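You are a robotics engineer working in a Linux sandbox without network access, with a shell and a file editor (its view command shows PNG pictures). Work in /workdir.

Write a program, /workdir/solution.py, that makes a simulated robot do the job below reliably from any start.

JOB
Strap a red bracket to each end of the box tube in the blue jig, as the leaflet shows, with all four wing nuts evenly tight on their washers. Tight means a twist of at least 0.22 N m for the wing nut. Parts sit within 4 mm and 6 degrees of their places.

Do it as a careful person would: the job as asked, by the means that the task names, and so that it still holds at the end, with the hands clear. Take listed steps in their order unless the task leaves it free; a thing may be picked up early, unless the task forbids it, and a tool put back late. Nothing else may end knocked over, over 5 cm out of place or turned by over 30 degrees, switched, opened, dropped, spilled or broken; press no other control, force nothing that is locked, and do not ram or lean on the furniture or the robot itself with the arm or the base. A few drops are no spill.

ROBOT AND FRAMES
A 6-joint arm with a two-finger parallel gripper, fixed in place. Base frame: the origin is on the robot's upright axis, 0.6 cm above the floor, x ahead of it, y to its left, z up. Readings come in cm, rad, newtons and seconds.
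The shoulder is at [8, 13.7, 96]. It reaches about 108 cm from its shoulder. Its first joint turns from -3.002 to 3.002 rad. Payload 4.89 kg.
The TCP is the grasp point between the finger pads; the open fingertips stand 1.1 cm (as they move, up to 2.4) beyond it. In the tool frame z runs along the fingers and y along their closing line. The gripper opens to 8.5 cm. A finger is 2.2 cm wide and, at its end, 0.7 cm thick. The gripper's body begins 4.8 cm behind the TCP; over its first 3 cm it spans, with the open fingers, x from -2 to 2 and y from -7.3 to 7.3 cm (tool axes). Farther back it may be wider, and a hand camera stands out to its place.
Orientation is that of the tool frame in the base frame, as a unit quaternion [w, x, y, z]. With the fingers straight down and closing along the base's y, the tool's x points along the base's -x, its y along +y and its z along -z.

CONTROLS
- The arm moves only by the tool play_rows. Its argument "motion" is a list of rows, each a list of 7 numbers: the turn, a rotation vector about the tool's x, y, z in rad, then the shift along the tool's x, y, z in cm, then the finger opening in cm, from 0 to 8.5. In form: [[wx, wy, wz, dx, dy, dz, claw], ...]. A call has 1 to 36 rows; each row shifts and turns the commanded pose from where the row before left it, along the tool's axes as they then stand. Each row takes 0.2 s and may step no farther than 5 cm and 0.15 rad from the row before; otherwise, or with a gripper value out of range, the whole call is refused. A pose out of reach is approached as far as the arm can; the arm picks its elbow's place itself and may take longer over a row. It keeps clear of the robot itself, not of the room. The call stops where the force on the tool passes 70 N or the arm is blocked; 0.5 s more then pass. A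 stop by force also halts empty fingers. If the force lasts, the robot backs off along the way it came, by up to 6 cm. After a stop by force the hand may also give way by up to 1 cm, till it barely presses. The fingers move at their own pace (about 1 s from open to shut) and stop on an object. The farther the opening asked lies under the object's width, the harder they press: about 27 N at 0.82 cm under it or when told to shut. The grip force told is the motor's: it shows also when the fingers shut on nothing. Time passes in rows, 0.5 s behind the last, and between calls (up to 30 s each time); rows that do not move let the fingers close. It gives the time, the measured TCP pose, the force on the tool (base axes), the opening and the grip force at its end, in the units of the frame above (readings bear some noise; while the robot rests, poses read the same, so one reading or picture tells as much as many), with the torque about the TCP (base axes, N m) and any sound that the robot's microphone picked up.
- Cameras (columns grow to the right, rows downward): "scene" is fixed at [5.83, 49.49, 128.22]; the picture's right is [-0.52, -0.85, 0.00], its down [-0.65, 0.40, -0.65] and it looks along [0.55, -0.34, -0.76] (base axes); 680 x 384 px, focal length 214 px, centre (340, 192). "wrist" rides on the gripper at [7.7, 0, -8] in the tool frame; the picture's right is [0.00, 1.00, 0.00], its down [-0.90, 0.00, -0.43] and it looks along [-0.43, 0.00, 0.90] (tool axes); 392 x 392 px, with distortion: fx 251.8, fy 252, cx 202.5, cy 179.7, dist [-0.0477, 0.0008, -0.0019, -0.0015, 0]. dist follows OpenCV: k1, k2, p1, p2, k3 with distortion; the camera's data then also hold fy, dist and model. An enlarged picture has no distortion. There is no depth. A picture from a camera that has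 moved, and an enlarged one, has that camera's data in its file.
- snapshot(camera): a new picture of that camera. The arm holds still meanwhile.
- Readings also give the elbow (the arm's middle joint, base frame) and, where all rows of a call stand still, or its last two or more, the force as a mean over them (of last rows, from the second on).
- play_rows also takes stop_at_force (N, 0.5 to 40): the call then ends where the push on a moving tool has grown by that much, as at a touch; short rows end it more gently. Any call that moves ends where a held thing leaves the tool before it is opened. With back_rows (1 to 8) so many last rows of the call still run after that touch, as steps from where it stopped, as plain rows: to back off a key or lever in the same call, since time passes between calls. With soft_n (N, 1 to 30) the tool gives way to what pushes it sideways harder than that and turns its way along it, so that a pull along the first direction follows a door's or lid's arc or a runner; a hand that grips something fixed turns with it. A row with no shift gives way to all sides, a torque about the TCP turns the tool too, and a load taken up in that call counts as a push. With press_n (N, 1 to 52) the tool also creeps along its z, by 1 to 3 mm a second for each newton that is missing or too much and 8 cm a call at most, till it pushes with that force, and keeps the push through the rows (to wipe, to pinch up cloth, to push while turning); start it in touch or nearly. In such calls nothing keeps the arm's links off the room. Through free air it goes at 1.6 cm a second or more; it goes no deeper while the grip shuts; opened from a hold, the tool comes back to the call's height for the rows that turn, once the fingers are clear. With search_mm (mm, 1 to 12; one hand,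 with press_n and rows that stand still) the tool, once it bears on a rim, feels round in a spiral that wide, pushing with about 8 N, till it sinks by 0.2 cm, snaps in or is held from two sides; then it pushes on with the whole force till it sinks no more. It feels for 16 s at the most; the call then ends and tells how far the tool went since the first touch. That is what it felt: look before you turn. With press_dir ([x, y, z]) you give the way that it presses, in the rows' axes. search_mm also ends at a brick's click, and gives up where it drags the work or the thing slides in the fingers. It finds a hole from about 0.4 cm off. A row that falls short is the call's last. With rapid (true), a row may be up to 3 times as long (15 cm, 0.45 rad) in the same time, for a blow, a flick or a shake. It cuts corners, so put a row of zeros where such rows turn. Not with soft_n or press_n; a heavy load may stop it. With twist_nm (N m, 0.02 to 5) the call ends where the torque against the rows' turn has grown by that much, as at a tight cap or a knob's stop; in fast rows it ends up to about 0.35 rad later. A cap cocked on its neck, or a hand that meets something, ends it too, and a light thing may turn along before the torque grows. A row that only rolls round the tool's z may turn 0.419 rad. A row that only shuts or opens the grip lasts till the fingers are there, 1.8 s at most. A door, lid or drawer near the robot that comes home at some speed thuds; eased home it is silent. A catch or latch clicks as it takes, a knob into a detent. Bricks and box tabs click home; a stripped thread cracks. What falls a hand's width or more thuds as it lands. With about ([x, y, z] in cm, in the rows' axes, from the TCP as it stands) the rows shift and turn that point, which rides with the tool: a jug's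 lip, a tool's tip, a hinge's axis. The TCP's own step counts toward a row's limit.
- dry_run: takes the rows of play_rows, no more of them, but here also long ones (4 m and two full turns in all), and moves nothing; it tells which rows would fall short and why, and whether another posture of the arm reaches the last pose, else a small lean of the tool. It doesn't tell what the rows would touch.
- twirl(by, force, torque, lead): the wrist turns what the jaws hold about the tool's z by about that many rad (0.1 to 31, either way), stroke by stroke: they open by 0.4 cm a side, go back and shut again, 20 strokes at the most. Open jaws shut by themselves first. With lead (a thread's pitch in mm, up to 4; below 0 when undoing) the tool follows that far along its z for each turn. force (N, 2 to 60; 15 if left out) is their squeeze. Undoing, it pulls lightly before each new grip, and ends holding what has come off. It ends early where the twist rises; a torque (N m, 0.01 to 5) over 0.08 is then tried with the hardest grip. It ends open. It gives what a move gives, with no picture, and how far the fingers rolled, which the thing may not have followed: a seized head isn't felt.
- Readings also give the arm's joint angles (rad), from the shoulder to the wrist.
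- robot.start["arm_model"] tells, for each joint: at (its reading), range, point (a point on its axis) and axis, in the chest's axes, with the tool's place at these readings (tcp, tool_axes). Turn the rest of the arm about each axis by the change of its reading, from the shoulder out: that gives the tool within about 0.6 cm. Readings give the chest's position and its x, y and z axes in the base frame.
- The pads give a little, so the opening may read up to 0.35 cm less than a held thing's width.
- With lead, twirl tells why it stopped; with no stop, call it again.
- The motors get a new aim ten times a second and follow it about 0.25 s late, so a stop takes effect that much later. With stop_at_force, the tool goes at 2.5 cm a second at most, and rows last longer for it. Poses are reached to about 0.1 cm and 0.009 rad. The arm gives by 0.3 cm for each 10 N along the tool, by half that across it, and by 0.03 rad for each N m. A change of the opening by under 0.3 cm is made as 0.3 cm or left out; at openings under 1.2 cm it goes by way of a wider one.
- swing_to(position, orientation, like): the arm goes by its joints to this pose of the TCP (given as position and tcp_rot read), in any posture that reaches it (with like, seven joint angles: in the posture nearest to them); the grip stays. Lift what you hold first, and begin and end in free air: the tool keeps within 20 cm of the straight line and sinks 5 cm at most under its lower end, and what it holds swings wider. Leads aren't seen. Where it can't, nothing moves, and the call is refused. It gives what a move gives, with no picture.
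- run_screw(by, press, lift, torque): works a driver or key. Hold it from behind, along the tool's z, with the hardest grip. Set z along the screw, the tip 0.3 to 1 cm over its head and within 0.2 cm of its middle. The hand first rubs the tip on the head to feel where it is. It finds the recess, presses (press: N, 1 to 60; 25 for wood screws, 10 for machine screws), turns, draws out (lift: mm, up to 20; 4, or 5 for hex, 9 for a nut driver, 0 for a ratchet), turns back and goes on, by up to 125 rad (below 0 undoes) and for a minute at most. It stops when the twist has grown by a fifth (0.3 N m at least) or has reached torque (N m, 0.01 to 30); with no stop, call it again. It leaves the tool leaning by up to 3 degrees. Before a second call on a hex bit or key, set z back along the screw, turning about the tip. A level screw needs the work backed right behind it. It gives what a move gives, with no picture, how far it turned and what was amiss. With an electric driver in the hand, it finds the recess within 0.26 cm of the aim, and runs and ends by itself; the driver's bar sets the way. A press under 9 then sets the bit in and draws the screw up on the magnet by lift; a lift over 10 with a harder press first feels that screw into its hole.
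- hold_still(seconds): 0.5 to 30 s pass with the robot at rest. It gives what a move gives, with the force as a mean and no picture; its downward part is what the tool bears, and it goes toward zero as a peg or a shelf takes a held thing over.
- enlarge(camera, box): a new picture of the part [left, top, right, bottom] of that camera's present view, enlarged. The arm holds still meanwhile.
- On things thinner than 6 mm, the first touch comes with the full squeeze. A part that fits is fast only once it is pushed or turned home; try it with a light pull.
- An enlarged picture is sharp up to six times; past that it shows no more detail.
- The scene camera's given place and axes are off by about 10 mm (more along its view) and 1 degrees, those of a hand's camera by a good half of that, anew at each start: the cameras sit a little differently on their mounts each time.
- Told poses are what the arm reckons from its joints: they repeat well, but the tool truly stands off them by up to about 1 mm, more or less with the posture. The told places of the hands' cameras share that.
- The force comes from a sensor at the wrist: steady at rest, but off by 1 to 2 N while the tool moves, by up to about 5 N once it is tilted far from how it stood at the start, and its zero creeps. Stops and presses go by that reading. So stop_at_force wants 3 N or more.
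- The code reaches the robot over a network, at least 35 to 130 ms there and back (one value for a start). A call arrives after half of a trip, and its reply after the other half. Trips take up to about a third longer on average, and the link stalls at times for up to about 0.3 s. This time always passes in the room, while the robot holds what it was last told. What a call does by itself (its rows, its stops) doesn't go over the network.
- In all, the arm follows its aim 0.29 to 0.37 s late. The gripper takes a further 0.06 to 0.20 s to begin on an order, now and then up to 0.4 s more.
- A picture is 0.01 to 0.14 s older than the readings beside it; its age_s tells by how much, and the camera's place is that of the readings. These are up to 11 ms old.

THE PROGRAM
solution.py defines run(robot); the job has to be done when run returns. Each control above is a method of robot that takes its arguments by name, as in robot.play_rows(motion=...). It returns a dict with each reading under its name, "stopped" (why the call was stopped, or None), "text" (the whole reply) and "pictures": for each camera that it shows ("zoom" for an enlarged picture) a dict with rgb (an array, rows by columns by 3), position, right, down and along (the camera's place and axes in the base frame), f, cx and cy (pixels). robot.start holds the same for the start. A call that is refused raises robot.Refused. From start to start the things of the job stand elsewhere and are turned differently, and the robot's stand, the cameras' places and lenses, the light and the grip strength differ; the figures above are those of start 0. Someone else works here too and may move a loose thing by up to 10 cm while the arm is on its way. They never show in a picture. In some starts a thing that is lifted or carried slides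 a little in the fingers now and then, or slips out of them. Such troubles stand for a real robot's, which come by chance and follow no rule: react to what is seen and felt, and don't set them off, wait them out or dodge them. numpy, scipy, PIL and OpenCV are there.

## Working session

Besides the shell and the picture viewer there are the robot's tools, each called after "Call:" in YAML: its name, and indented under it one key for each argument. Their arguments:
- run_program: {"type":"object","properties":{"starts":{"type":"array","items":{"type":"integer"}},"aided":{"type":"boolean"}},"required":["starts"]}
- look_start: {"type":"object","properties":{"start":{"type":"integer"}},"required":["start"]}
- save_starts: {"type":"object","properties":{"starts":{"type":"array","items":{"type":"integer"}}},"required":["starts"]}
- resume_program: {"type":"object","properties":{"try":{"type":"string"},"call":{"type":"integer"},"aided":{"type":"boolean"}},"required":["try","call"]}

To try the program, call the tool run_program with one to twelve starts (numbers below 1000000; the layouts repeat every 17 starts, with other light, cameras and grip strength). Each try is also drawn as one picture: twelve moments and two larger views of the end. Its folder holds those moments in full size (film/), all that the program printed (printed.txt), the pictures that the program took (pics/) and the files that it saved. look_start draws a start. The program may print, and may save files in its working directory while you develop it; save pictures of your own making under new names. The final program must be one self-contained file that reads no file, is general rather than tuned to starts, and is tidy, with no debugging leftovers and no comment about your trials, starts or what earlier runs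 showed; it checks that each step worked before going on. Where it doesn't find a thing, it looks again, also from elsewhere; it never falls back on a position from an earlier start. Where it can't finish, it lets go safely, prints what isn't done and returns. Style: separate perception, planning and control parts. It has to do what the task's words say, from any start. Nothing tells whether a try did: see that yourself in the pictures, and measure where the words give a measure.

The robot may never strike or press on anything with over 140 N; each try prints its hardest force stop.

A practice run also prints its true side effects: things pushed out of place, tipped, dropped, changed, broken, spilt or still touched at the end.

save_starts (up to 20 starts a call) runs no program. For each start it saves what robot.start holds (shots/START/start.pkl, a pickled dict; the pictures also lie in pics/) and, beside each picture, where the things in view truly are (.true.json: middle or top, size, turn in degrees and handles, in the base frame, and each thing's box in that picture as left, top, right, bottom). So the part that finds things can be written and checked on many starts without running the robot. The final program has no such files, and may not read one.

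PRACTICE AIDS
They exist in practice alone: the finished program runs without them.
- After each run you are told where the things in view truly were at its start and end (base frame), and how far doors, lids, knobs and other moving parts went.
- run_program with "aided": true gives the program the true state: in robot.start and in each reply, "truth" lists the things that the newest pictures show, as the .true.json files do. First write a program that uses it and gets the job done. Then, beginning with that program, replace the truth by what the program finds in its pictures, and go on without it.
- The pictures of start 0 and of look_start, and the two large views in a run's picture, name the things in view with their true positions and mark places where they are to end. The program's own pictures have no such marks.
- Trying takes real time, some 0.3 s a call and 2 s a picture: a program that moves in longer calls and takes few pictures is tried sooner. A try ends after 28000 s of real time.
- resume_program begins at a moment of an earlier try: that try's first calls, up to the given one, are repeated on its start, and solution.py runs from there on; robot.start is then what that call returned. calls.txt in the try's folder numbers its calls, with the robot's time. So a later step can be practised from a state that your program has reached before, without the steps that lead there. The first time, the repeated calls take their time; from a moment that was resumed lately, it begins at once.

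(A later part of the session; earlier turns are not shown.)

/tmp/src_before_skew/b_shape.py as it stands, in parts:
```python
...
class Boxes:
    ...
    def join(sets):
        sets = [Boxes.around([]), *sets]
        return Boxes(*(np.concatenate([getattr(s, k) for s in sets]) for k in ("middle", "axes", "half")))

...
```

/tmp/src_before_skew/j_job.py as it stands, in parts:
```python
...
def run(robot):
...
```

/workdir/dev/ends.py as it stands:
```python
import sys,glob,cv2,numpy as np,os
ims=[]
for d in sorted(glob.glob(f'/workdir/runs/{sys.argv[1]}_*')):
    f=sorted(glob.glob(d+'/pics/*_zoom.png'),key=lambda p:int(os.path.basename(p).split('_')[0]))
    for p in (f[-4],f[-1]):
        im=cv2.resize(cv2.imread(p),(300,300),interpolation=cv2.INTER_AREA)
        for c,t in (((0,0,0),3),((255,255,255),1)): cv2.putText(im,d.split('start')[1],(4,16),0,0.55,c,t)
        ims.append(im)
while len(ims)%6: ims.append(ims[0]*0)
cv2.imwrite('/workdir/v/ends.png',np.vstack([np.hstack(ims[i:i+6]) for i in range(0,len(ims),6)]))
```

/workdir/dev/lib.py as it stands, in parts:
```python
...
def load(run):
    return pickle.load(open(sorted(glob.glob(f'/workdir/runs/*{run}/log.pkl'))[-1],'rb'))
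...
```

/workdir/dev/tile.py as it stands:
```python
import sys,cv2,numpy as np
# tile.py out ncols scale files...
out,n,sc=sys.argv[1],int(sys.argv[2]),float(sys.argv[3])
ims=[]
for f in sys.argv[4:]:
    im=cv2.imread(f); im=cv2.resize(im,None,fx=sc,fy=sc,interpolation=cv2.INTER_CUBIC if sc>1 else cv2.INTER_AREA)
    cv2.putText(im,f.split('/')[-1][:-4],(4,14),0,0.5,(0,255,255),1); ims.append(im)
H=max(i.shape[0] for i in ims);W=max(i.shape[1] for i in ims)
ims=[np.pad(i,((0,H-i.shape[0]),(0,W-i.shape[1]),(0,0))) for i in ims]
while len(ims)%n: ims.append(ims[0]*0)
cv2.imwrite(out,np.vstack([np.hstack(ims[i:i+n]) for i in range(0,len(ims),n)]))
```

```bash
cd /workdir && cat src/i1_scout.py; cat dev/falls.py dev/nutlost.py | head -80
```

```text
class Pilot:
    """Takes the hand, and the thing it holds, about the workplace without touching anything."""

    def __init__(self, arm, world):
        self.arm, self.world = arm, world
        self.held, self.hold = None, None

    def space(self):
        world = self.world
        load = None if self.held is None else self.held.shape.boxes.at(self.hold)
        return Space(self.arm.kin, Boxes.join([world.obstacles(self.held), world.doubtful()]), self.arm.opening, load)

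    def travel(self, T):
        """Goes to a tool pose; tells if there was a clear way."""
        step, height = (4.5, 7) if self.held is None else (3.0, 3 if self.held.kind.small else 7)
        for pace, berth in ((1.0, 1.5), (0.5, 0.5)):
            route = self.space().route(self.arm.aim, T, pace * step, self.world.bench + height, berth)
            if route is not None:
                self.arm.follow(route + route[-1:])
                return True
        return False


class Scout:
    """Carries the camera to where it is needed, and keeps what is known of the workplace up to date."""

    STATIONS = ((-43, -5), (-43, 15), (-20, 15), (-20, -7), (3, -7), (3, 15), (25, 15), (25, -7))

    def __init__(self, pilot, eye):
        self.pilot, self.eye, self.arm, self.world = pilot, eye, pilot.arm, pilot.world
        self.patience = 180     # how many more pictures may be searched in vain

    def view(self, target, distances, elevations, azimuths, suits=lambda eye: True):
        """Aims the camera at a point; angles are in degrees, azimuths against the jig's y. Tells if it could."""
        if self.arm.opening < 8 and Space(self.arm.kin, self.world.obstacles(), 8.5).clearance(self.arm.aim) > 0.5:
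            self.arm.grip(8.5)
        ahead = azimuth(self.world.jig[:3, 1])
        poses = self.pilot.space().viewpoints(self.eye.mount, target, distances, np.radians(elevations),
                                              ahead + np.radians(azimuths), self.arm.aim)
        return any(suits((T @ self.eye.mount)[:3, 3]) and self.pilot.travel(T) for T in poses)

    def overviews(self, targets, distance, elevation, turn):
        """A whole picture of each of these points."""
        return [self.eye.take() for target in targets
                if any(self.view(target, distance + np.array([0, 6, 12]), elevation - np.array([0, 10, 20]), turn + np.array(sides))
                       for sides in ([0], [25, -25, 50, -50]))]

    def close_ups(self, thing):
        """Up to three pictures of a thing, from well separated sides that leave it in open view."""
        middle, pictures = thing.middle, []
        points = apply(thing.pose, thing.shape.points[::7])
        screens, distance = self.world.obstacles(thing)[1:], 14 + 1.5 * thing.shape.radius

        def suits(eye, apart, shown):
            return (all(angle_between(eye - middle, p.eye - middle) > rad(apart) for p in pictures)
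                    and np.mean(screens.entry(eye, points) > 0.99) >= shown)

        for apart, shown in ((42, 0.9), (35, 0.7), (35, 0.4), (25, 0.0)):
            elevations = (62, 45) if shown > 0.5 else (62, 45, 108, 35)
            while len(pictures) < 3 and self.view(
                    middle, (distance, distance + 7), np.add(elevations, 0 if pictures else 9), range(-180, 180, 30),
                    lambda eye: suits(eye, apart, shown)):
                pictures.append(self.eye.frame(points, 1.5))
        return pictures

    def get_bearings(self):
        """Finds out exactly where the jig is, how the camera sits on the hand, and what lies where."""
        world = self.world
        world.things, world.surveyed = [], False
        for picture in self.overviews([world.jig[:3, 3]], 36, 75, 0):
            world.jig = upright_jig(fit_jig(picture, [*blue_patches(picture), world.jig])[0])
        ring = ((65, 0), (38, 0), (38, 80), (65, 130), (95, 90), (95, 0), (95, -90), (65, -130), (38, -80))
        of_jig = [self.eye.take() for elevation, turn in ring
                  if self.view(world.jig[:3, 3], (23, 27, 32), (elevation, 0.7 * elevation + 20), [turn])]
        for reach in ((1.6, 1.2, 0.8, 0.5), (0.8, 0.5), ()):
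            self._calibrate(of_jig, reach, None)
        pictures = of_jig + self.overviews(self._stations(), 36, 78, 0) + self.overviews([apply(world.jig, (0, 24, 10))], 45, 38, 0)
        world.things.append(Thing(LEAFLET, find_leaflet(pictures, world)))
        for kind, count in STOCK.items():
            for T in itertools.islice(candidates(kind, pictures, world, False), count):
                world.things.append(Thing(kind, T))
        world.surveyed = True
        before = world.jig
        self._calibrate(of_jig, (), self._touch_plate())
        for thing in world.things:
            thing.pose = world.jig @ inv(before) @ thing.pose
        for kind, count in STOCK.items():
            self._take_stock(kind, count, pictures)
        return True

    def _take_stock(self, kind, count, pictures):
        """Looks closely at what seemed to be such things, and for those that are missing."""
        world = self.world
        doubtful = [thing for thing in world.all(kind) if not self.examine(thing, 0.9)]
        world.things = [thing for thing in world.things if thing not in doubtful]
        near = [board.middle for board in world.all(PEG_BOARD) if kind is WASHER] + [None]
        while len(world.all(kind)) < count:
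            if not (self._pick_out(kind, pictures, 0.9) or self.search(kind, near[0], 2)):
                return world.things.extend(doubtful if kind in BOARDS else [])

    def _stations(self):
        return apply(self.world.jig, [(x, y, 0) for x, y in self.STATIONS])

    def _touch_plate(self):
        """The height of the jig's plate by a touch where it is bare, or None."""
        over = self.world.jig @ pose(frame_zx(-EZ, -EY), (0, 0, fingertip(0)))
        spots = [over @ pose(None, (x, y, 0)) for x in (0, -4, 4) for y in (0, -1.5, 1.5)]
        others = Boxes.join([thing.boxes for thing in self.world.things])
        self.arm.grip(0)
        for spot in sorted(spots, key=lambda T: -min(6.0, others.distance(T[:3, 3])[0]))[::3]:
            if self.pilot.travel(shifted(spot, 3 * EZ)):
                touched = self.arm.feel(shifted(spot, -0.8 * EZ), slow=1.6)
                height = self.arm.pose[2, 3] - fingertip(0)
                self.arm.line(shifted(spot, 7 * EZ))
                DEV("touch", height - self.world.jig[2, 3])  # DEV
                if touched and abs(height - self.world.jig[2, 3]) < 0.5:
                    return height
        return None

    def _calibrate(self, pictures, reach, height):
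        fits = [(p, *fit(JIG, self.world.jig, [p], (*reach, 0.3, 0.2, 0.1))) for p in pictures]
        best = max((score for _, _, score in fits), default=0)
        sightings = [(p, T) for p, T, score in fits if score > max(0.25, 0.7 * best)]
        if len(sightings) < 3:
            raise Setback("the jig could not be made out")
        self.eye.correction, self.world.jig = calibrate(sightings, height)
        DEV("calibrate", [round(s, 2) for _, _, s in fits], self.eye.correction[:3, 3], self.world.jig[:3, 3])  # DEV
        for picture in pictures:
            picture.camera = picture.told @ self.eye.correction

    def examine(self, thing, strictness=1.0):
        """Finds a thing's exact pose near where it is thought to be. Tells if it is there."""
        for _ in range(2):
            pictures = self.close_ups(thing)
            T, score = recognise(thing, pictures, self.world)
            DEV_fit("examine", thing, thing.pose if T is None else T, score, pictures, self.world)  # DEV
            if score < 0.7 * strictness * thing.kind.sure:
                return False
            shift, turn = thing.kind.miss(T, thing.pose)
            if shift > 0.4 or turn > 0.3:
                thing.misses.clear()
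            thing.exact = score > strictness * thing.kind.sure
            if thing.exact or not thing.fitted:
                thing.pose = T
            if shift < 1.3:
                break
        return thing.exact

    def search(self, kind, near=None, rounds=4):
        """Looks for such a thing that is not among the known ones: round a place, then all over. None if in vain."""
        looks = [(self._stations(), 34, 80, [0], 1.0), (self._stations(), 28, 62, [60, -60], 0.85),
                 (self._stations(), 27, 85, [20, 160], 0.75)]
        if near is not None:
            looks.insert(0, ([near], 28, 72, [0, 90, -90], 0.9))
        for targets, distance, elevation, turns, strictness in looks[:rounds]:
            pictures = [picture for turn in turns for picture in self.overviews(targets, distance, elevation, turn)]
            thing = self._pick_out(kind, pictures, strictness if kind.small else max(strictness, 0.9))
            if thing:
                return thing
            self.patience -= len(pictures)
            if self.patience < 0:
                raise Impasse(f"a {kind.name} could not be found")
        return None

    def _pick_out(self, kind, pictures, strictness):
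        """A further thing of this kind that the pictures hint at and a close look bears out, or None."""
        for T in itertools.islice(candidates(kind, pictures, self.world, True), 5):
            thing = Thing(kind, T)
            self.world.things.append(thing)
            if self.examine(thing, strictness):
                return thing
            self.world.things.remove(thing)
        return None

    def locate(self, thing):
        """The thing, or one like it, with its own pose and those of the loose things beside it known exactly."""
        kind, expected = thing.kind, thing.middle
        if not thing.exact and not self.examine(thing):
            self.world.things.remove(thing)
            thing = self.search(kind, expected, 2)
        self.world.fallen = None
        if thing is None:
            raise Setback(f"a {kind.name} is not where it was")
        if norm(thing.middle - expected) > 0.6:
            self.world.disturb(thing.boxes, 3.0, BOARDS if kind.small else PARTS + BOARDS)
            thing.exact = True
        for other in self.world.near(thing.boxes, 6.0, BOARDS) + self.world.near(thing.boxes, 2.5):
            if not (other.exact or other.fitted or self.examine(other, 0.85)):
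                self.world.things.remove(other)
                if not self.search(other.kind, other.middle, 1) and other.kind in BOARDS:
                    self.world.things.append(other)
        return thing


exec(open('/workdir/dev/lib.py').read())
import re,glob,pickle
for f in sorted(glob.glob('runs/04[0-4]_start*/log.txt')):
    run=f.split('/')[1]
    t=open(f).read()
    ev=[(int(m.group(1)),'inj' if 'injected' in m.group(2) else 'nat') for m in re.finditer(r'\[(\d+)\|\d+\] SETBACK (injected drop|a move was cut short \(stopped in row \d+: the held|the [a-z ]+ slipped)',t)]
    if not ev: continue
    L=pickle.load(open(f.replace('log.txt','log.pkl'),'rb'))
    F=[e for e in L['events'] if e['name']=='fit' and e['tag']=='examine']
    for p,how in ev:
        G=[e for e in F if e['pic']>p]
        if not G: continue
        kind=[k for k in PARTS+BOARDS if k.name==G[0]['kind']][0]
        loc=lambda e,T: apply(inv(e['jig'])@T,kind.shape.middle).round(1)
        a=loc(G[0],G[0]['prior'])
        good=[e for e in G if e['kind']==kind.name and e['score']>kind.sure and e['pic']<p+45]
        b=loc(good[0],good[0]['T']) if good else None
        print(kind.name,run,how,a[:2],'->',b,'' if b is None else round(norm((a-b)[:2]),1))
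import re,glob,sys,collections
for f in sorted(glob.glob('runs/0[34]*_start*/log.txt')):
    run=f.split('/')[1]
    if int(run[:3])<39: continue
    t=open(f).read()
    B=re.split(r'\] state \d+ ',t)
    for i,blk in enumerate(B):
        m=re.search(r'plan wing nut \d+ checked; \[\((\d+), (\d+), ([\d.]+)',blk)
        g=re.search(r'\|(\d+)\] gripped ([\d.]+) of ([\d.]+) ([\d.]+)',blk)
        r='rough hop wing nut' in blk
        if not g or not (m or r): continue
        w='rough' if r else m.group(3)+'('+m.group(1)+','+m.group(2)+')'
        after=blk[g.end():]
        l=re.search(r'\|(\d+)\]    >> play_rows stopped in row (\d+): the held',after)
        if not(l or 'did not get' in after or 'slipped' in after): continue
        at=re.findall(r'(?:examine|look) wing nut (0\.[5-9]\d) at \[([^\]]*)\] tilt ([\d.]+)',''.join(B[max(0,i-1):i])+blk[:g.start()])
        nx=re.findall(r'examine wing nut (0\.[5-9]\d) at \[([^\]]*)\] tilt ([\d.]+)',after+''.join(B[i+1:i+2]))
        print(run,i-1,w,g.group(2),'call+%d row %s'%(int(l.group(1))-int(g.group(1)),l.group(2)) if l else '-', 'SETBACK' if 'SETBACK' in after else 'lay','inj' if 'injected' in after else '','| from',at and at[-1][1:],'to',nx and nx[0][1:])
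```

```bash
cd /workdir && python - <<'E'
import glob,re,subprocess,json
d='runs/049_start17009'
calls=[l.split() for l in open(d+'/calls.txt')]
en=[int(c[0]) for c in calls if c[3]=='enlarge']
z=sorted(glob.glob(d+'/pics/*_zoom.png'),key=lambda f:int(f.split('/')[-1].split('_')[0]))
print(len(en),len(z))
sel=[(c,f) for c,f in zip(en,z) if 729<=c<=762]
for c,f in sel:
    j=json.load(open(f[:-4]+'.json')); print(c,f,j['position'],j['along'])
subprocess.run(['python','dev/tile.py','v/t.png','5','0.7']+[f for c,f in sel])
E
```

```text
341 341
729 runs/049_start17009/pics/785_zoom.png [49.06, 57.57, 93.39] [0.3276, 0.4832, -0.8119]
731 runs/049_start17009/pics/787_zoom.png [60.04, 60.77, 94.54] [-0.381, 0.2612, -0.8869]
733 runs/049_start17009/pics/789_zoom.png [48.56, 69.11, 94.52] [0.3812, -0.262, -0.8866]
735 runs/049_start17009/pics/791_zoom.png [33.69, 60.21, 90.42] [0.2667, -0.1815, -0.9466]
737 runs/049_start17009/pics/793_zoom.png [41.14, 50.13, 89.47] [-0.2004, 0.4176, -0.8862]
739 runs/049_start17009/pics/795_zoom.png [48.66, 61.95, 86.54] [-0.6358, -0.2998, -0.7113]
741 runs/049_start17009/pics/797_zoom.png [44.14, 52.21, 88.87] [-0.3626, 0.2257, -0.9042]
747 runs/049_start17009/pics/803_zoom.png [44.2, 52.22, 87.92] [-0.3632, 0.2254, -0.904]
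752 runs/049_start17009/pics/808_zoom.png [42.01, 53.17, 90.12] [-0.2667, 0.1805, -0.9467]
754 runs/049_start17009/pics/811_zoom.png [30.19, 57.06, 89.11] [0.4632, -0.0407, -0.8853]
756 runs/049_start17009/pics/813_zoom.png [38.97, 67.9, 86.28] [-0.0573, -0.6986, -0.7133]
758 runs/049_start17009/pics/815_zoom.png [32.91, 49.44, 100.7] [0.1708, 0.2493, -0.9533]
760 runs/049_start17009/pics/817_zoom.png [44.67, 51.38, 100.7] [-0.2535, 0.1703, -0.9523]
762 runs/049_start17009/pics/819_zoom.png [30.97, 61.17, 100.71] [0.2484, -0.1724, -0.9531]
```

View /workdir/v/t.png

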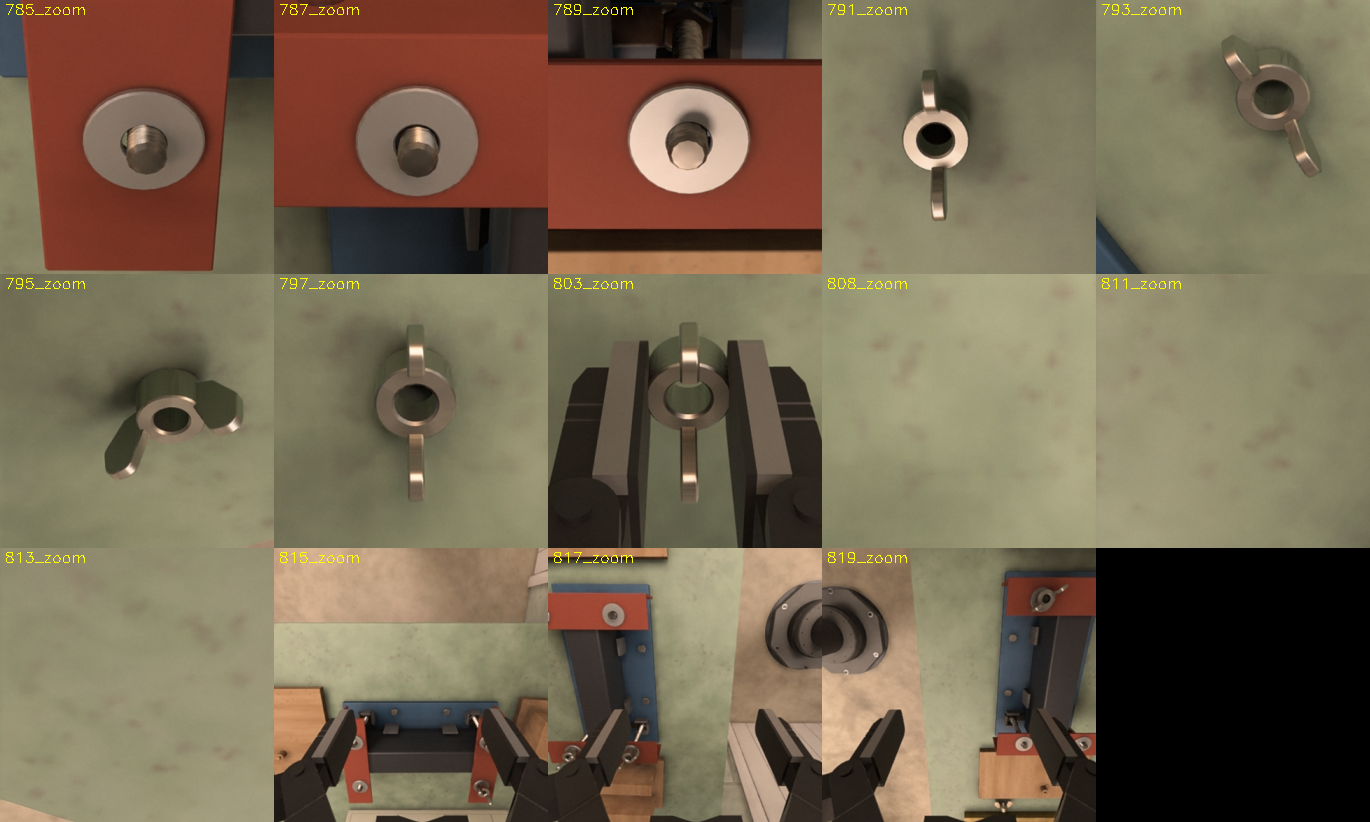

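```bash
cd /workdir && python - <<'E'
import glob,re,subprocess,json,numpy as np
d='runs/049_start17009'
calls=[l.split() for l in open(d+'/calls.txt')]
en=[int(c[0]) for c in calls if c[3]=='enlarge']
z=sorted(glob.glob(d+'/pics/*_zoom.png'),key=lambda f:int(f.split('/')[-1].split('_')[0]))
c0=np.array([44.3,67.0]); a=np.radians(-35); R=np.array([[np.cos(a),np.sin(a)],[-np.sin(a),np.cos(a)]])
out=[]
for c,f in zip(en,z):
    if 90<=c<=200 or 570<=c<=757:
        j=json.load(open(f[:-4]+'.json')); p=np.array(j['position']); v=np.array(j['along'])
        q=p+v*(74.2-p[2])/v[2]; out.append(f"{c}:{(R@(q[:2]-c0)).round(0).astype(int).tolist()}")
print(' '.join(out))
E
python dev/falls.py 2>&1 | sort | grep -E "nut|washer" | cut -c1-140
```

```text
91:[18, 3] 93:[25, 4] 95:[26, 3] 97:[27, 4] 99:[20, 8] 101:[19, 9] 103:[18, 8] 105:[25, 8] 107:[26, 9] 109:[26, 8] 111:[31, -4] 113:[31, -4] 115:[31, -4] 117:[25, -1] 119:[23, -1] 121:[23, -2] 123:[11, -14] 125:[11, -14] 127:[11, -13] 129:[7, 6] 131:[6, 5] 133:[7, 5] 135:[6, 5] 152:[6, 5] 154:[6, 6] 156:[5, 5] 158:[6, 6] 172:[1, -12] 174:[0, -11] 176:[0, -12] 178:[-7, 9] 194:[-7, -13] 196:[-7, -12] 198:[-7, -12] 200:[-8, -17] 570:[2, -12] 572:[-10, 3] 576:[-10, 3] 610:[-7, -8] 612:[-7, -2] 614:[-13, -3] 616:[11, -14] 633:[-10, 1] 635:[-13, -4] 637:[-6, -4] 639:[1, -11] 641:[0, -12] 643:[0, -12] 645:[1, -12] 651:[2, -12] 653:[-10, -5] 685:[10, 2] 687:[11, 7] 689:[4, 7] 691:[11, 1] 693:[13, -2] 695:[10, -2] 697:[23, -2] 700:[9, 6] 702:[11, 1] 704:[3, 4] 706:[23, -1] 708:[24, -1] 710:[24, -3] 712:[23, -1] 729:[9, 9] 731:[6, 4] 733:[13, 4] 735:[1, -12] 737:[0, -12] 739:[0, -12] 741:[1, -13] 747:[2, -13] 752:[1, -13] 754:[1, -12] 756:[1, -13]
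washer 042_start0 inj [ 9.4 -4. ] -> [  8.3 -16.3  -0.7] 12.3
washer 042_start0 inj [-9.3  4.1] -> [-9.4  4.   6.6] 0.1
washer 042_start0 inj [26.   5.4] -> [25.9  5.5  1.5] 0.1
washer 042_start10 inj [-8.  -3.7] -> [ -2.4 -11.4  -0.7] 9.5
washer 042_start10 inj [-9.4  4.1] -> [-9.4  4.2  6.6] 0.1
washer 042_start10 inj [-9.4  4.2] -> [-11.1   3.9   6.6] 1.7
washer 042_start10 nat [ -2.1 -10.7] -> [ -2.5 -10.6  -0.7] 0.4
washer 042_start2 inj [20.6  8.9] -> [20.6  8.9  1.5] 0.0
washer 042_start2 inj [23.2  4.4] -> [27.1  4.5  1.5] 3.9
washer 042_start2 inj [9.3 4.1] -> [9.3 4.1 6.7] 0.0
washer 042_start6 inj [-9.4  4.2] -> [-9.3  4.1  6.7] 0.1
washer 042_start6 inj [26.   5.1] -> [26.   5.1  1.5] 0.0
washer 042_start6 inj [9.3 4.1] -> [9.4 4.2 6.7] 0.1
washer 042_start8 inj [-5.9 10.2] -> [ 2.1 12.3 -0.7] 8.3
washer 042_start8 inj [-8.5 12.6] -> [-8.2 13.4 -0.7] 0.9
wing nut 040_start4 nat [18.5 -0.7] -> [15.2  1.1 -0.1] 3.8
wing nut 041_start71 nat [ -7.8 -13.3] -> [ -9.2 -13.6  -0.1] 1.4
wing nut 041_start81 nat [ 11.1 -11.6] -> [ 7.8 -8.   0. ] 4.9
wing nut 041_start89 nat [29.8 11.3] -> [28.6 12.9  0. ] 2.0
wing nut 042_start0 inj [-33.6  -4.1] -> [-33.2  -8.5   0.2] 4.4
wing nut 042_start0 inj [-34.   -4.9] -> [-32.7  -3.9   0. ] 1.6
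wing nut 042_start0 inj [-9.3  4.1] -> [-8.9  1.4  7.6] 2.7
wing nut 042_start0 inj [-9.3  4.1] -> [-9.2  4.1  8.3] 0.1
wing nut 042_start0 nat [ -6.8 -11.7] -> [ -6.8 -11.5   0. ] 0.2
wing nut 042_start0 nat [ -6.8 -12. ] -> [ -6.8 -11.7   0. ] 0.3
wing nut 042_start10 inj [ -0.3 -11. ] -> [ 8.8 -3.4  7.4] 11.9
wing nut 042_start10 inj [ -7.7 -15.4] -> [ -6.6 -14.9   0.2] 1.2
wing nut 042_start10 inj [-6.4 -6.5] -> [  1.3 -15.3  -0.1] 11.7
wing nut 042_start10 inj [-9.4  4.1] -> [-11.    4.6   0.8] 1.7
wing nut 042_start12 inj [  0.5 -11.6] -> [ 0.6 -9.3  0.2] 2.3
wing nut 042_start12 inj [-0.3 -4.8] -> [-2.9 -1.5  0.8] 4.2
wing nut 042_start14 inj [  9.4 -10. ] -> [10.5 -9.5  0. ] 1.2
wing nut 042_start14 inj [7.7 0.8] -> [5.2 6.1 0.8] 5.9
wing nut 042_start2 inj [  0.5 -11.6] -> [  0.2 -14.7   0. ] 3.1
wing nut 042_start2 inj [  0.5 -11.7] -> [  0.3 -13.1   0.2] 1.4
wing nut 042_start2 inj [9.2 4. ] -> [19.6  7.2  1.7] 10.9
wing nut 042_start2 inj [9.3 4.1] -> [8.2 2.8 7.7] 1.7
wing nut 042_start2 nat [26.5 15.1] -> [33.  14.5  0.2] 6.5
wing nut 042_start5 inj [  0.7 -11.7] -> [ -0.2 -12.5   0.2] 1.2
wing nut 042_start5 inj [  4.6 -10.5] -> [10.6 -6.2  0.8] 7.4
wing nut 042_start5 inj [ -0.9 -11.6] -> [ -1.3 -11.7   0.2] 0.4
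wing nut 042_start5 inj [11.1 -0.3] -> [14.8  6.8  0. ] 8.0
wing nut 042_start6 inj [  6.9 -10.3] -> [ 8.2 -0.   0.8] 10.4
wing nut 042_start6 inj [ 4.3 -2.3] -> [5.5 7.8 0. ] 10.2
wing nut 042_start6 inj [ 4.9 -8. ] -> [ 0.6 -3.6  0.7] 6.2
wing nut 042_start6 inj [ 7.9 -0.6] -> [11.7  4.1  0.8] 6.0
wing nut 042_start8 inj [  1.6 -13.6] -> [ 5.6 -3.1 10.4] 11.2
wing nut 042_start8 inj [-9.2  4.1] -> [-8.4  2.9  7.7] 1.4
wing nut 042_start8 inj [21.5 15. ] -> [19.7 12.1  0. ] 3.4
wing nut 043_start5 nat [ 7.3 -2.7] -> [10.  -1.7  1. ] 2.9
wing nut 044_start102 nat [ 9.3 -8.7] -> [ 14.1 -10.4   0. ] 5.1
wing nut 044_start102 nat [-6.5 -7.7] -> [-7.3 -9.7  0.2] 2.2
wing nut 044_start104 nat [-1.1 -9.6] -> [ -0.4 -10.7   0.2] 1.3
wing nut 044_start107 nat [  0.5 -11.9] -> [  0.5 -11.5   0. ] 0.4
wing nut 044_start109 nat [ 11.  -11.8] -> [12.1 -8.7  0.2] 3.3
wing nut 044_start110 nat [  6.6 -12.5] -> [  3.4 -11.7   0. ] 3.3
wing nut 044_start116 nat [  0.5 -11.6] -> [  0.7 -16.8   0. ] 5.2
```

```bash
cd /workdir && grep -n "class World" -A95 src/c_parts.py; grep -n "def free_spots" -A32 src/g2_grasp.py; grep -n "def hop_to_stand" -A22 src/g2_grasp.py
```

```text
285:class World:
286-    """What is known of the workplace."""
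287-
288-    # Until the bench has been surveyed, parts may lie anywhere on it and the leaflet anywhere along its back.
289-    UNSURVEYED = Boxes.around([block((-58, 34), (-20, 34), (-PLATE, 6)), block((-40, 34), (17, 34), (0, 14)),
290-                               block((-40, 34), (21, 34), (0, 31))])
291-
292-    def __init__(self, jig):
293-        self.jig, self.things, self.surveyed = jig, [], False
294-        self.fallen = None      # a thing that has left the fingers and has not been looked for yet
295-
296-    @property
297-    def bench(self):
298-        return self.jig[2, 3] - PLATE
299-
300-    def all(self, kind):
301-        return [thing for thing in self.things if thing.kind is kind]
302-
303-    def loose(self, kind):
304-        return [thing for thing in self.all(kind) if not thing.fitted]
305-
306-    def near(self, boxes, reach, kinds=PARTS):
307-        return [thing for thing in self.things if thing.kind in kinds and boxes.clearance(thing.boxes, reach) < reach]
308-
309-    def disturb(self, boxes, reach, kinds=PARTS):
310-        """Notes that the things near these boxes may have been moved."""
311-        for thing in self.near(boxes, reach, kinds):
312-            thing.exact = False
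313-
314-    def note_fall(self, thing, T):
315-        """Notes that a thing has fallen from this pose: it lies somewhere below, and may have struck others."""
316-        middle = apply(T, thing.shape.middle)
317-        self.fallen, thing.pose = thing, thing.shape.resting(T[:3, :3], middle, self.floor(middle, thing))
318-        self.disturb(thing.boxes, *((6.0, PARTS) if thing.kind.small else (10.0, PARTS + BOARDS)))
319-
320-    def doubtful(self):
321-        """The room that may hold things whose places are not known."""
322-        if not self.surveyed:
323-            return self.UNSURVEYED.at(self.jig)
324-        if self.fallen is None or self.fallen.kind.small:
325-            return Boxes.around([])
326-        return Boxes.around([block((-18, 18), (-18, 18), (0, 11.5)) + (*self.fallen.middle[:2], self.bench)])
327-
328-    def obstacles(self, *but):
329-        """All solid things as boxes; the bench comes first."""
330-        return Boxes.join([FIXTURES.at(self.jig), JIG.boxes.at(self.jig)]
331-                          + [thing.boxes for thing in self.things if thing not in but])
332-
333-    def drawn(self, *but):
334-        """The shapes whose edges are expected in pictures, with their poses."""
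335-        return [(JIG, self.jig)] + [(thing.shape, thing.pose) for thing in self.things if thing not in but]
336-
337-    def on_bench(self, points, border=0.0):
338-        local = apply(inv(self.jig), points)[..., :2]
339-        return ((local > BENCH[0] + border) & (local < BENCH[1] - border)).all(-1)
340-
341-    def supports(self, point, *but):
342-        """Which of the obstacles are level, broad enough to bear a thing, and under a point."""
343-        boxes = self.obstacles(*but)
344-        upright = np.abs(boxes.axes[:, 2]) > 0.995
345-        local = np.einsum("ni,nij->nj", point - boxes.middle, boxes.axes)
346-        return upright.any(1) & (upright | ((boxes.half > 1.8) & (np.abs(local) < boxes.half))).all(1) & (boxes.tops() < point[2])
347-
348-    def floor(self, point, *but):
349-        """The height of the bench, plate, board or part under a point."""
350-        return float(self.obstacles(*but).tops()[self.supports(point, *but)].max(initial=self.bench))
351-
352-    def has_room(self, kind, T, *but):
353-        """Whether such a thing could be there without going through another."""
354-        solid, inner = self.obstacles(*but).grown(-0.3), [piece.mean(0) for piece in kind.shape.pieces if not kind.small]
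355-        twin = any(norm(thing.middle - apply(T, kind.shape.middle)) < 1 for thing in self.all(kind) if thing not in but)
356-        sunk = solid.distance(apply(T, [*inner, *kind.shape.points[::5]])) == 0
357-        return not twin and sunk.mean() < 0.15 and not sunk[:len(inner)].any()
358-
359-
56:    def free_spots(self, thing, count, keep_clear=()):
57-        """Roomy places for a thing, some way apart, towards the bench's front; for what may tumble, not at its edge."""
58-        world, radius = self.world, max(3.5, thing.shape.radius)
59-        enough, from_edge = (1.2, 14) if thing.kind.small else (3.0, 0 if thing.kind is STRAP else 20)
60-        local = np.array(list(itertools.product(np.arange(-46, 28, 1.5), BENCH[0, 1] + radius + np.arange(1.6, 24, 1.1))))
61-        spots = apply(world.jig, np.column_stack([local, np.full(len(local), -PLATE)]))
62-        others = Boxes.join([world.obstacles(thing)[1:], Boxes.around([square(spot, 7) for spot in keep_clear])])
63-        room = others.distance(spots + 0.4 * EZ) - radius
64-        detour = np.linalg.norm(spots - thing.middle, axis=1) + np.abs(local[:, 0])
65-        merit = np.minimum(room, enough) - 0.02 * detour - 0.12 * np.abs(local[:, 1] - BENCH[0, 1] - from_edge)
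66-        chosen, least = [], min(-0.25 * radius, room.max() - 1.5)
67-        for k in np.argsort(-merit):
68-            if room[k] > least and len(chosen) < count and all(norm(spots[k] - s) > 9 for s in chosen):
69-                chosen.append(spots[k])
70-        return chosen
71-
72-    def lay_outs(self, thing, rests, spots, headings=12):
73-        """(cost, pose) for the thing lying free at these spots."""
74-        others, first = self.world.obstacles(thing)[1:], azimuth(self.world.jig[:3, 0])
75-        poses = [(cost, thing.shape.resting(rot(EZ * (first + 2 * math.pi * k / headings)) @ R, spot, spot[2]))
76-                 for spot in spots for R, cost in rests if cost is not None for k in range(headings)]
77-        return [(cost, T) for cost, T in poses if thing.shape.boxes.at(T).clearance(others) > 0.7]
78-
79-    def _rough_costs(self, grasps, T):
80-        """The least that each grasp can cost with the part at T, going by the tool's tilt and its reach."""
81-        tools = T @ grasps.poses
82-        z, tcp = tools[:, :3, 2], tools[:, :3, 3]
83-        tilt = np.arccos(np.clip(-z[:, 2], -1, 1))
84-        tip = tcp[:, 2] + grasps.reach * z[:, 2] - 1.1 * np.abs(tools[:, 2, 0]) - (grasps.width / 2 + 1) * np.abs(tools[:, 2, 1])
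85-        wrist = np.linalg.norm(tcp - self.kin.hand * z - self.kin.base, axis=1)
86-        possible = (tilt < rad(78)) & (tip > self.world.bench) & (wrist < self.kin.upper + self.kin.fore + self.kin.link)
87-        return np.where(possible, 0.15 * tilt + 0.5 * tilt ** 2 + 0.3 * tilt ** 4, np.inf)
88-
151:    def hop_to_stand(self, nut, keep_clear=()):
152-        """The next hop towards having a nut upright in the open; it may be let go askew, as it rights itself."""
153-        for count in (2, 5):
154-            spots = self.free_spots(nut, count, keep_clear)
155-            goals = [(2 * up + 4 * tilt ** 2, nut.shape.resting(T[:3, :3] @ rot(EX * tilt), T[:3, 3], T[2, 3] + up))
156-                     for _, T in self.lay_outs(nut, NUT.rests[:1], spots) if self._leaves_hub_free(nut, T)
157-                     for tilt in (0, 0.25, -0.25, 0.45, -0.45) for up in (0, 0.4)]
158-            hop = self.next_hop(nut, goals, spots, firm=False)
159-            if hop:
160-                return hop
161-        return None
162-
163-    def hop_aside(self, thing):
164-        """A hop that takes a thing out into the open, or None."""
165-        if thing.kind is NUT:
166-            return self.hop_to_stand(thing)
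167-        return self.next_hop(thing, self.lay_outs(thing, thing.kind.rests, self.free_spots(thing, 4)), [], firm=False)
168-
169-    def _leaves_hub_free(self, nut, T):
170-        """Whether a nut that stands at T can be taken by its hub, even when the brackets are in their places."""
171-        grasps = self.grasps(NUT)
172-        space = Space(self.kin, Boxes.join([self.world.obstacles(nut)[1:], ASSEMBLY.at(self.world.jig)]), HUB + 1)
173-        return any(space.clearance(T @ grasp) > 0.4 for grasp in grasps.poses[grasps.firm])
```

```bash
cd /workdir && python dev/ends.py 049; cmp solution.py /tmp/final_v1.py && echo "solution unchanged"
```

```text
solution unchanged
```

View /workdir/v/ends.png

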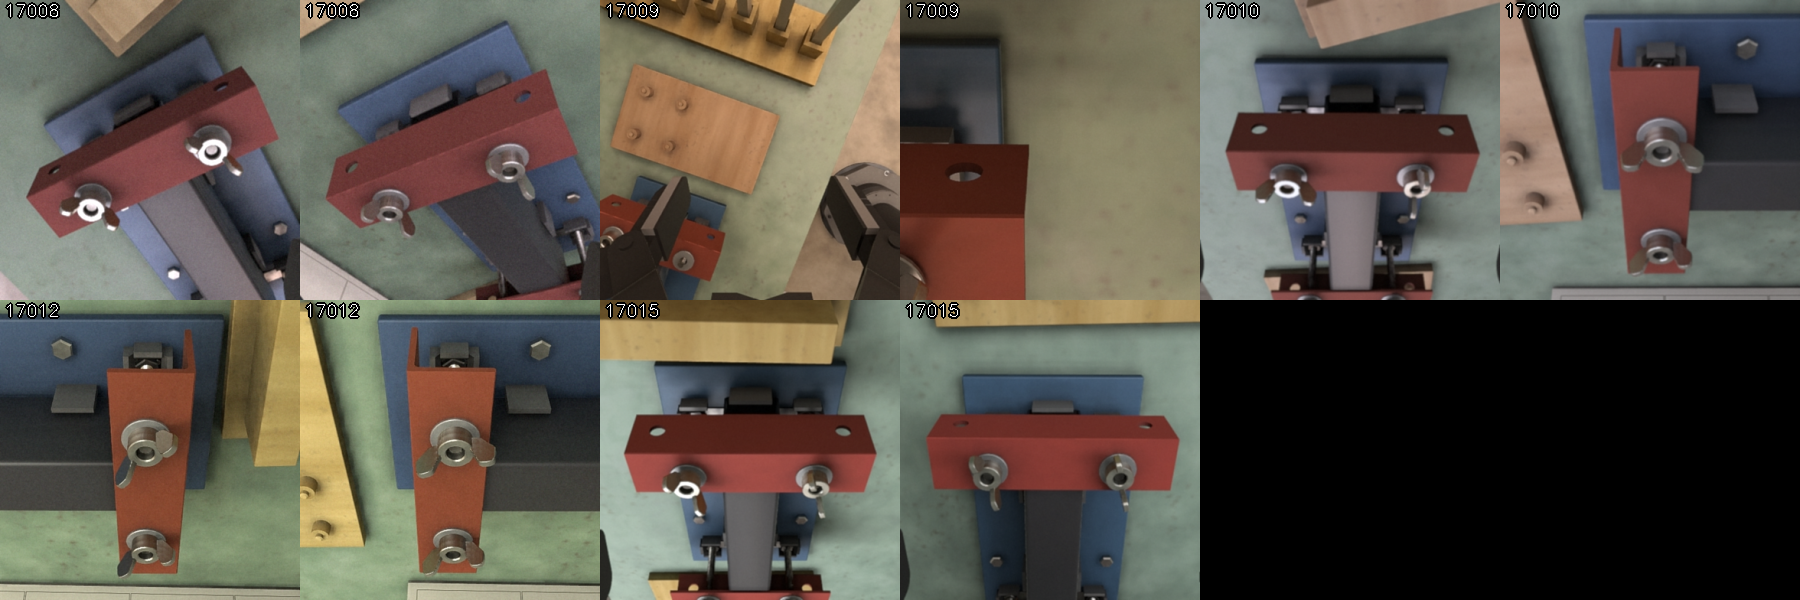

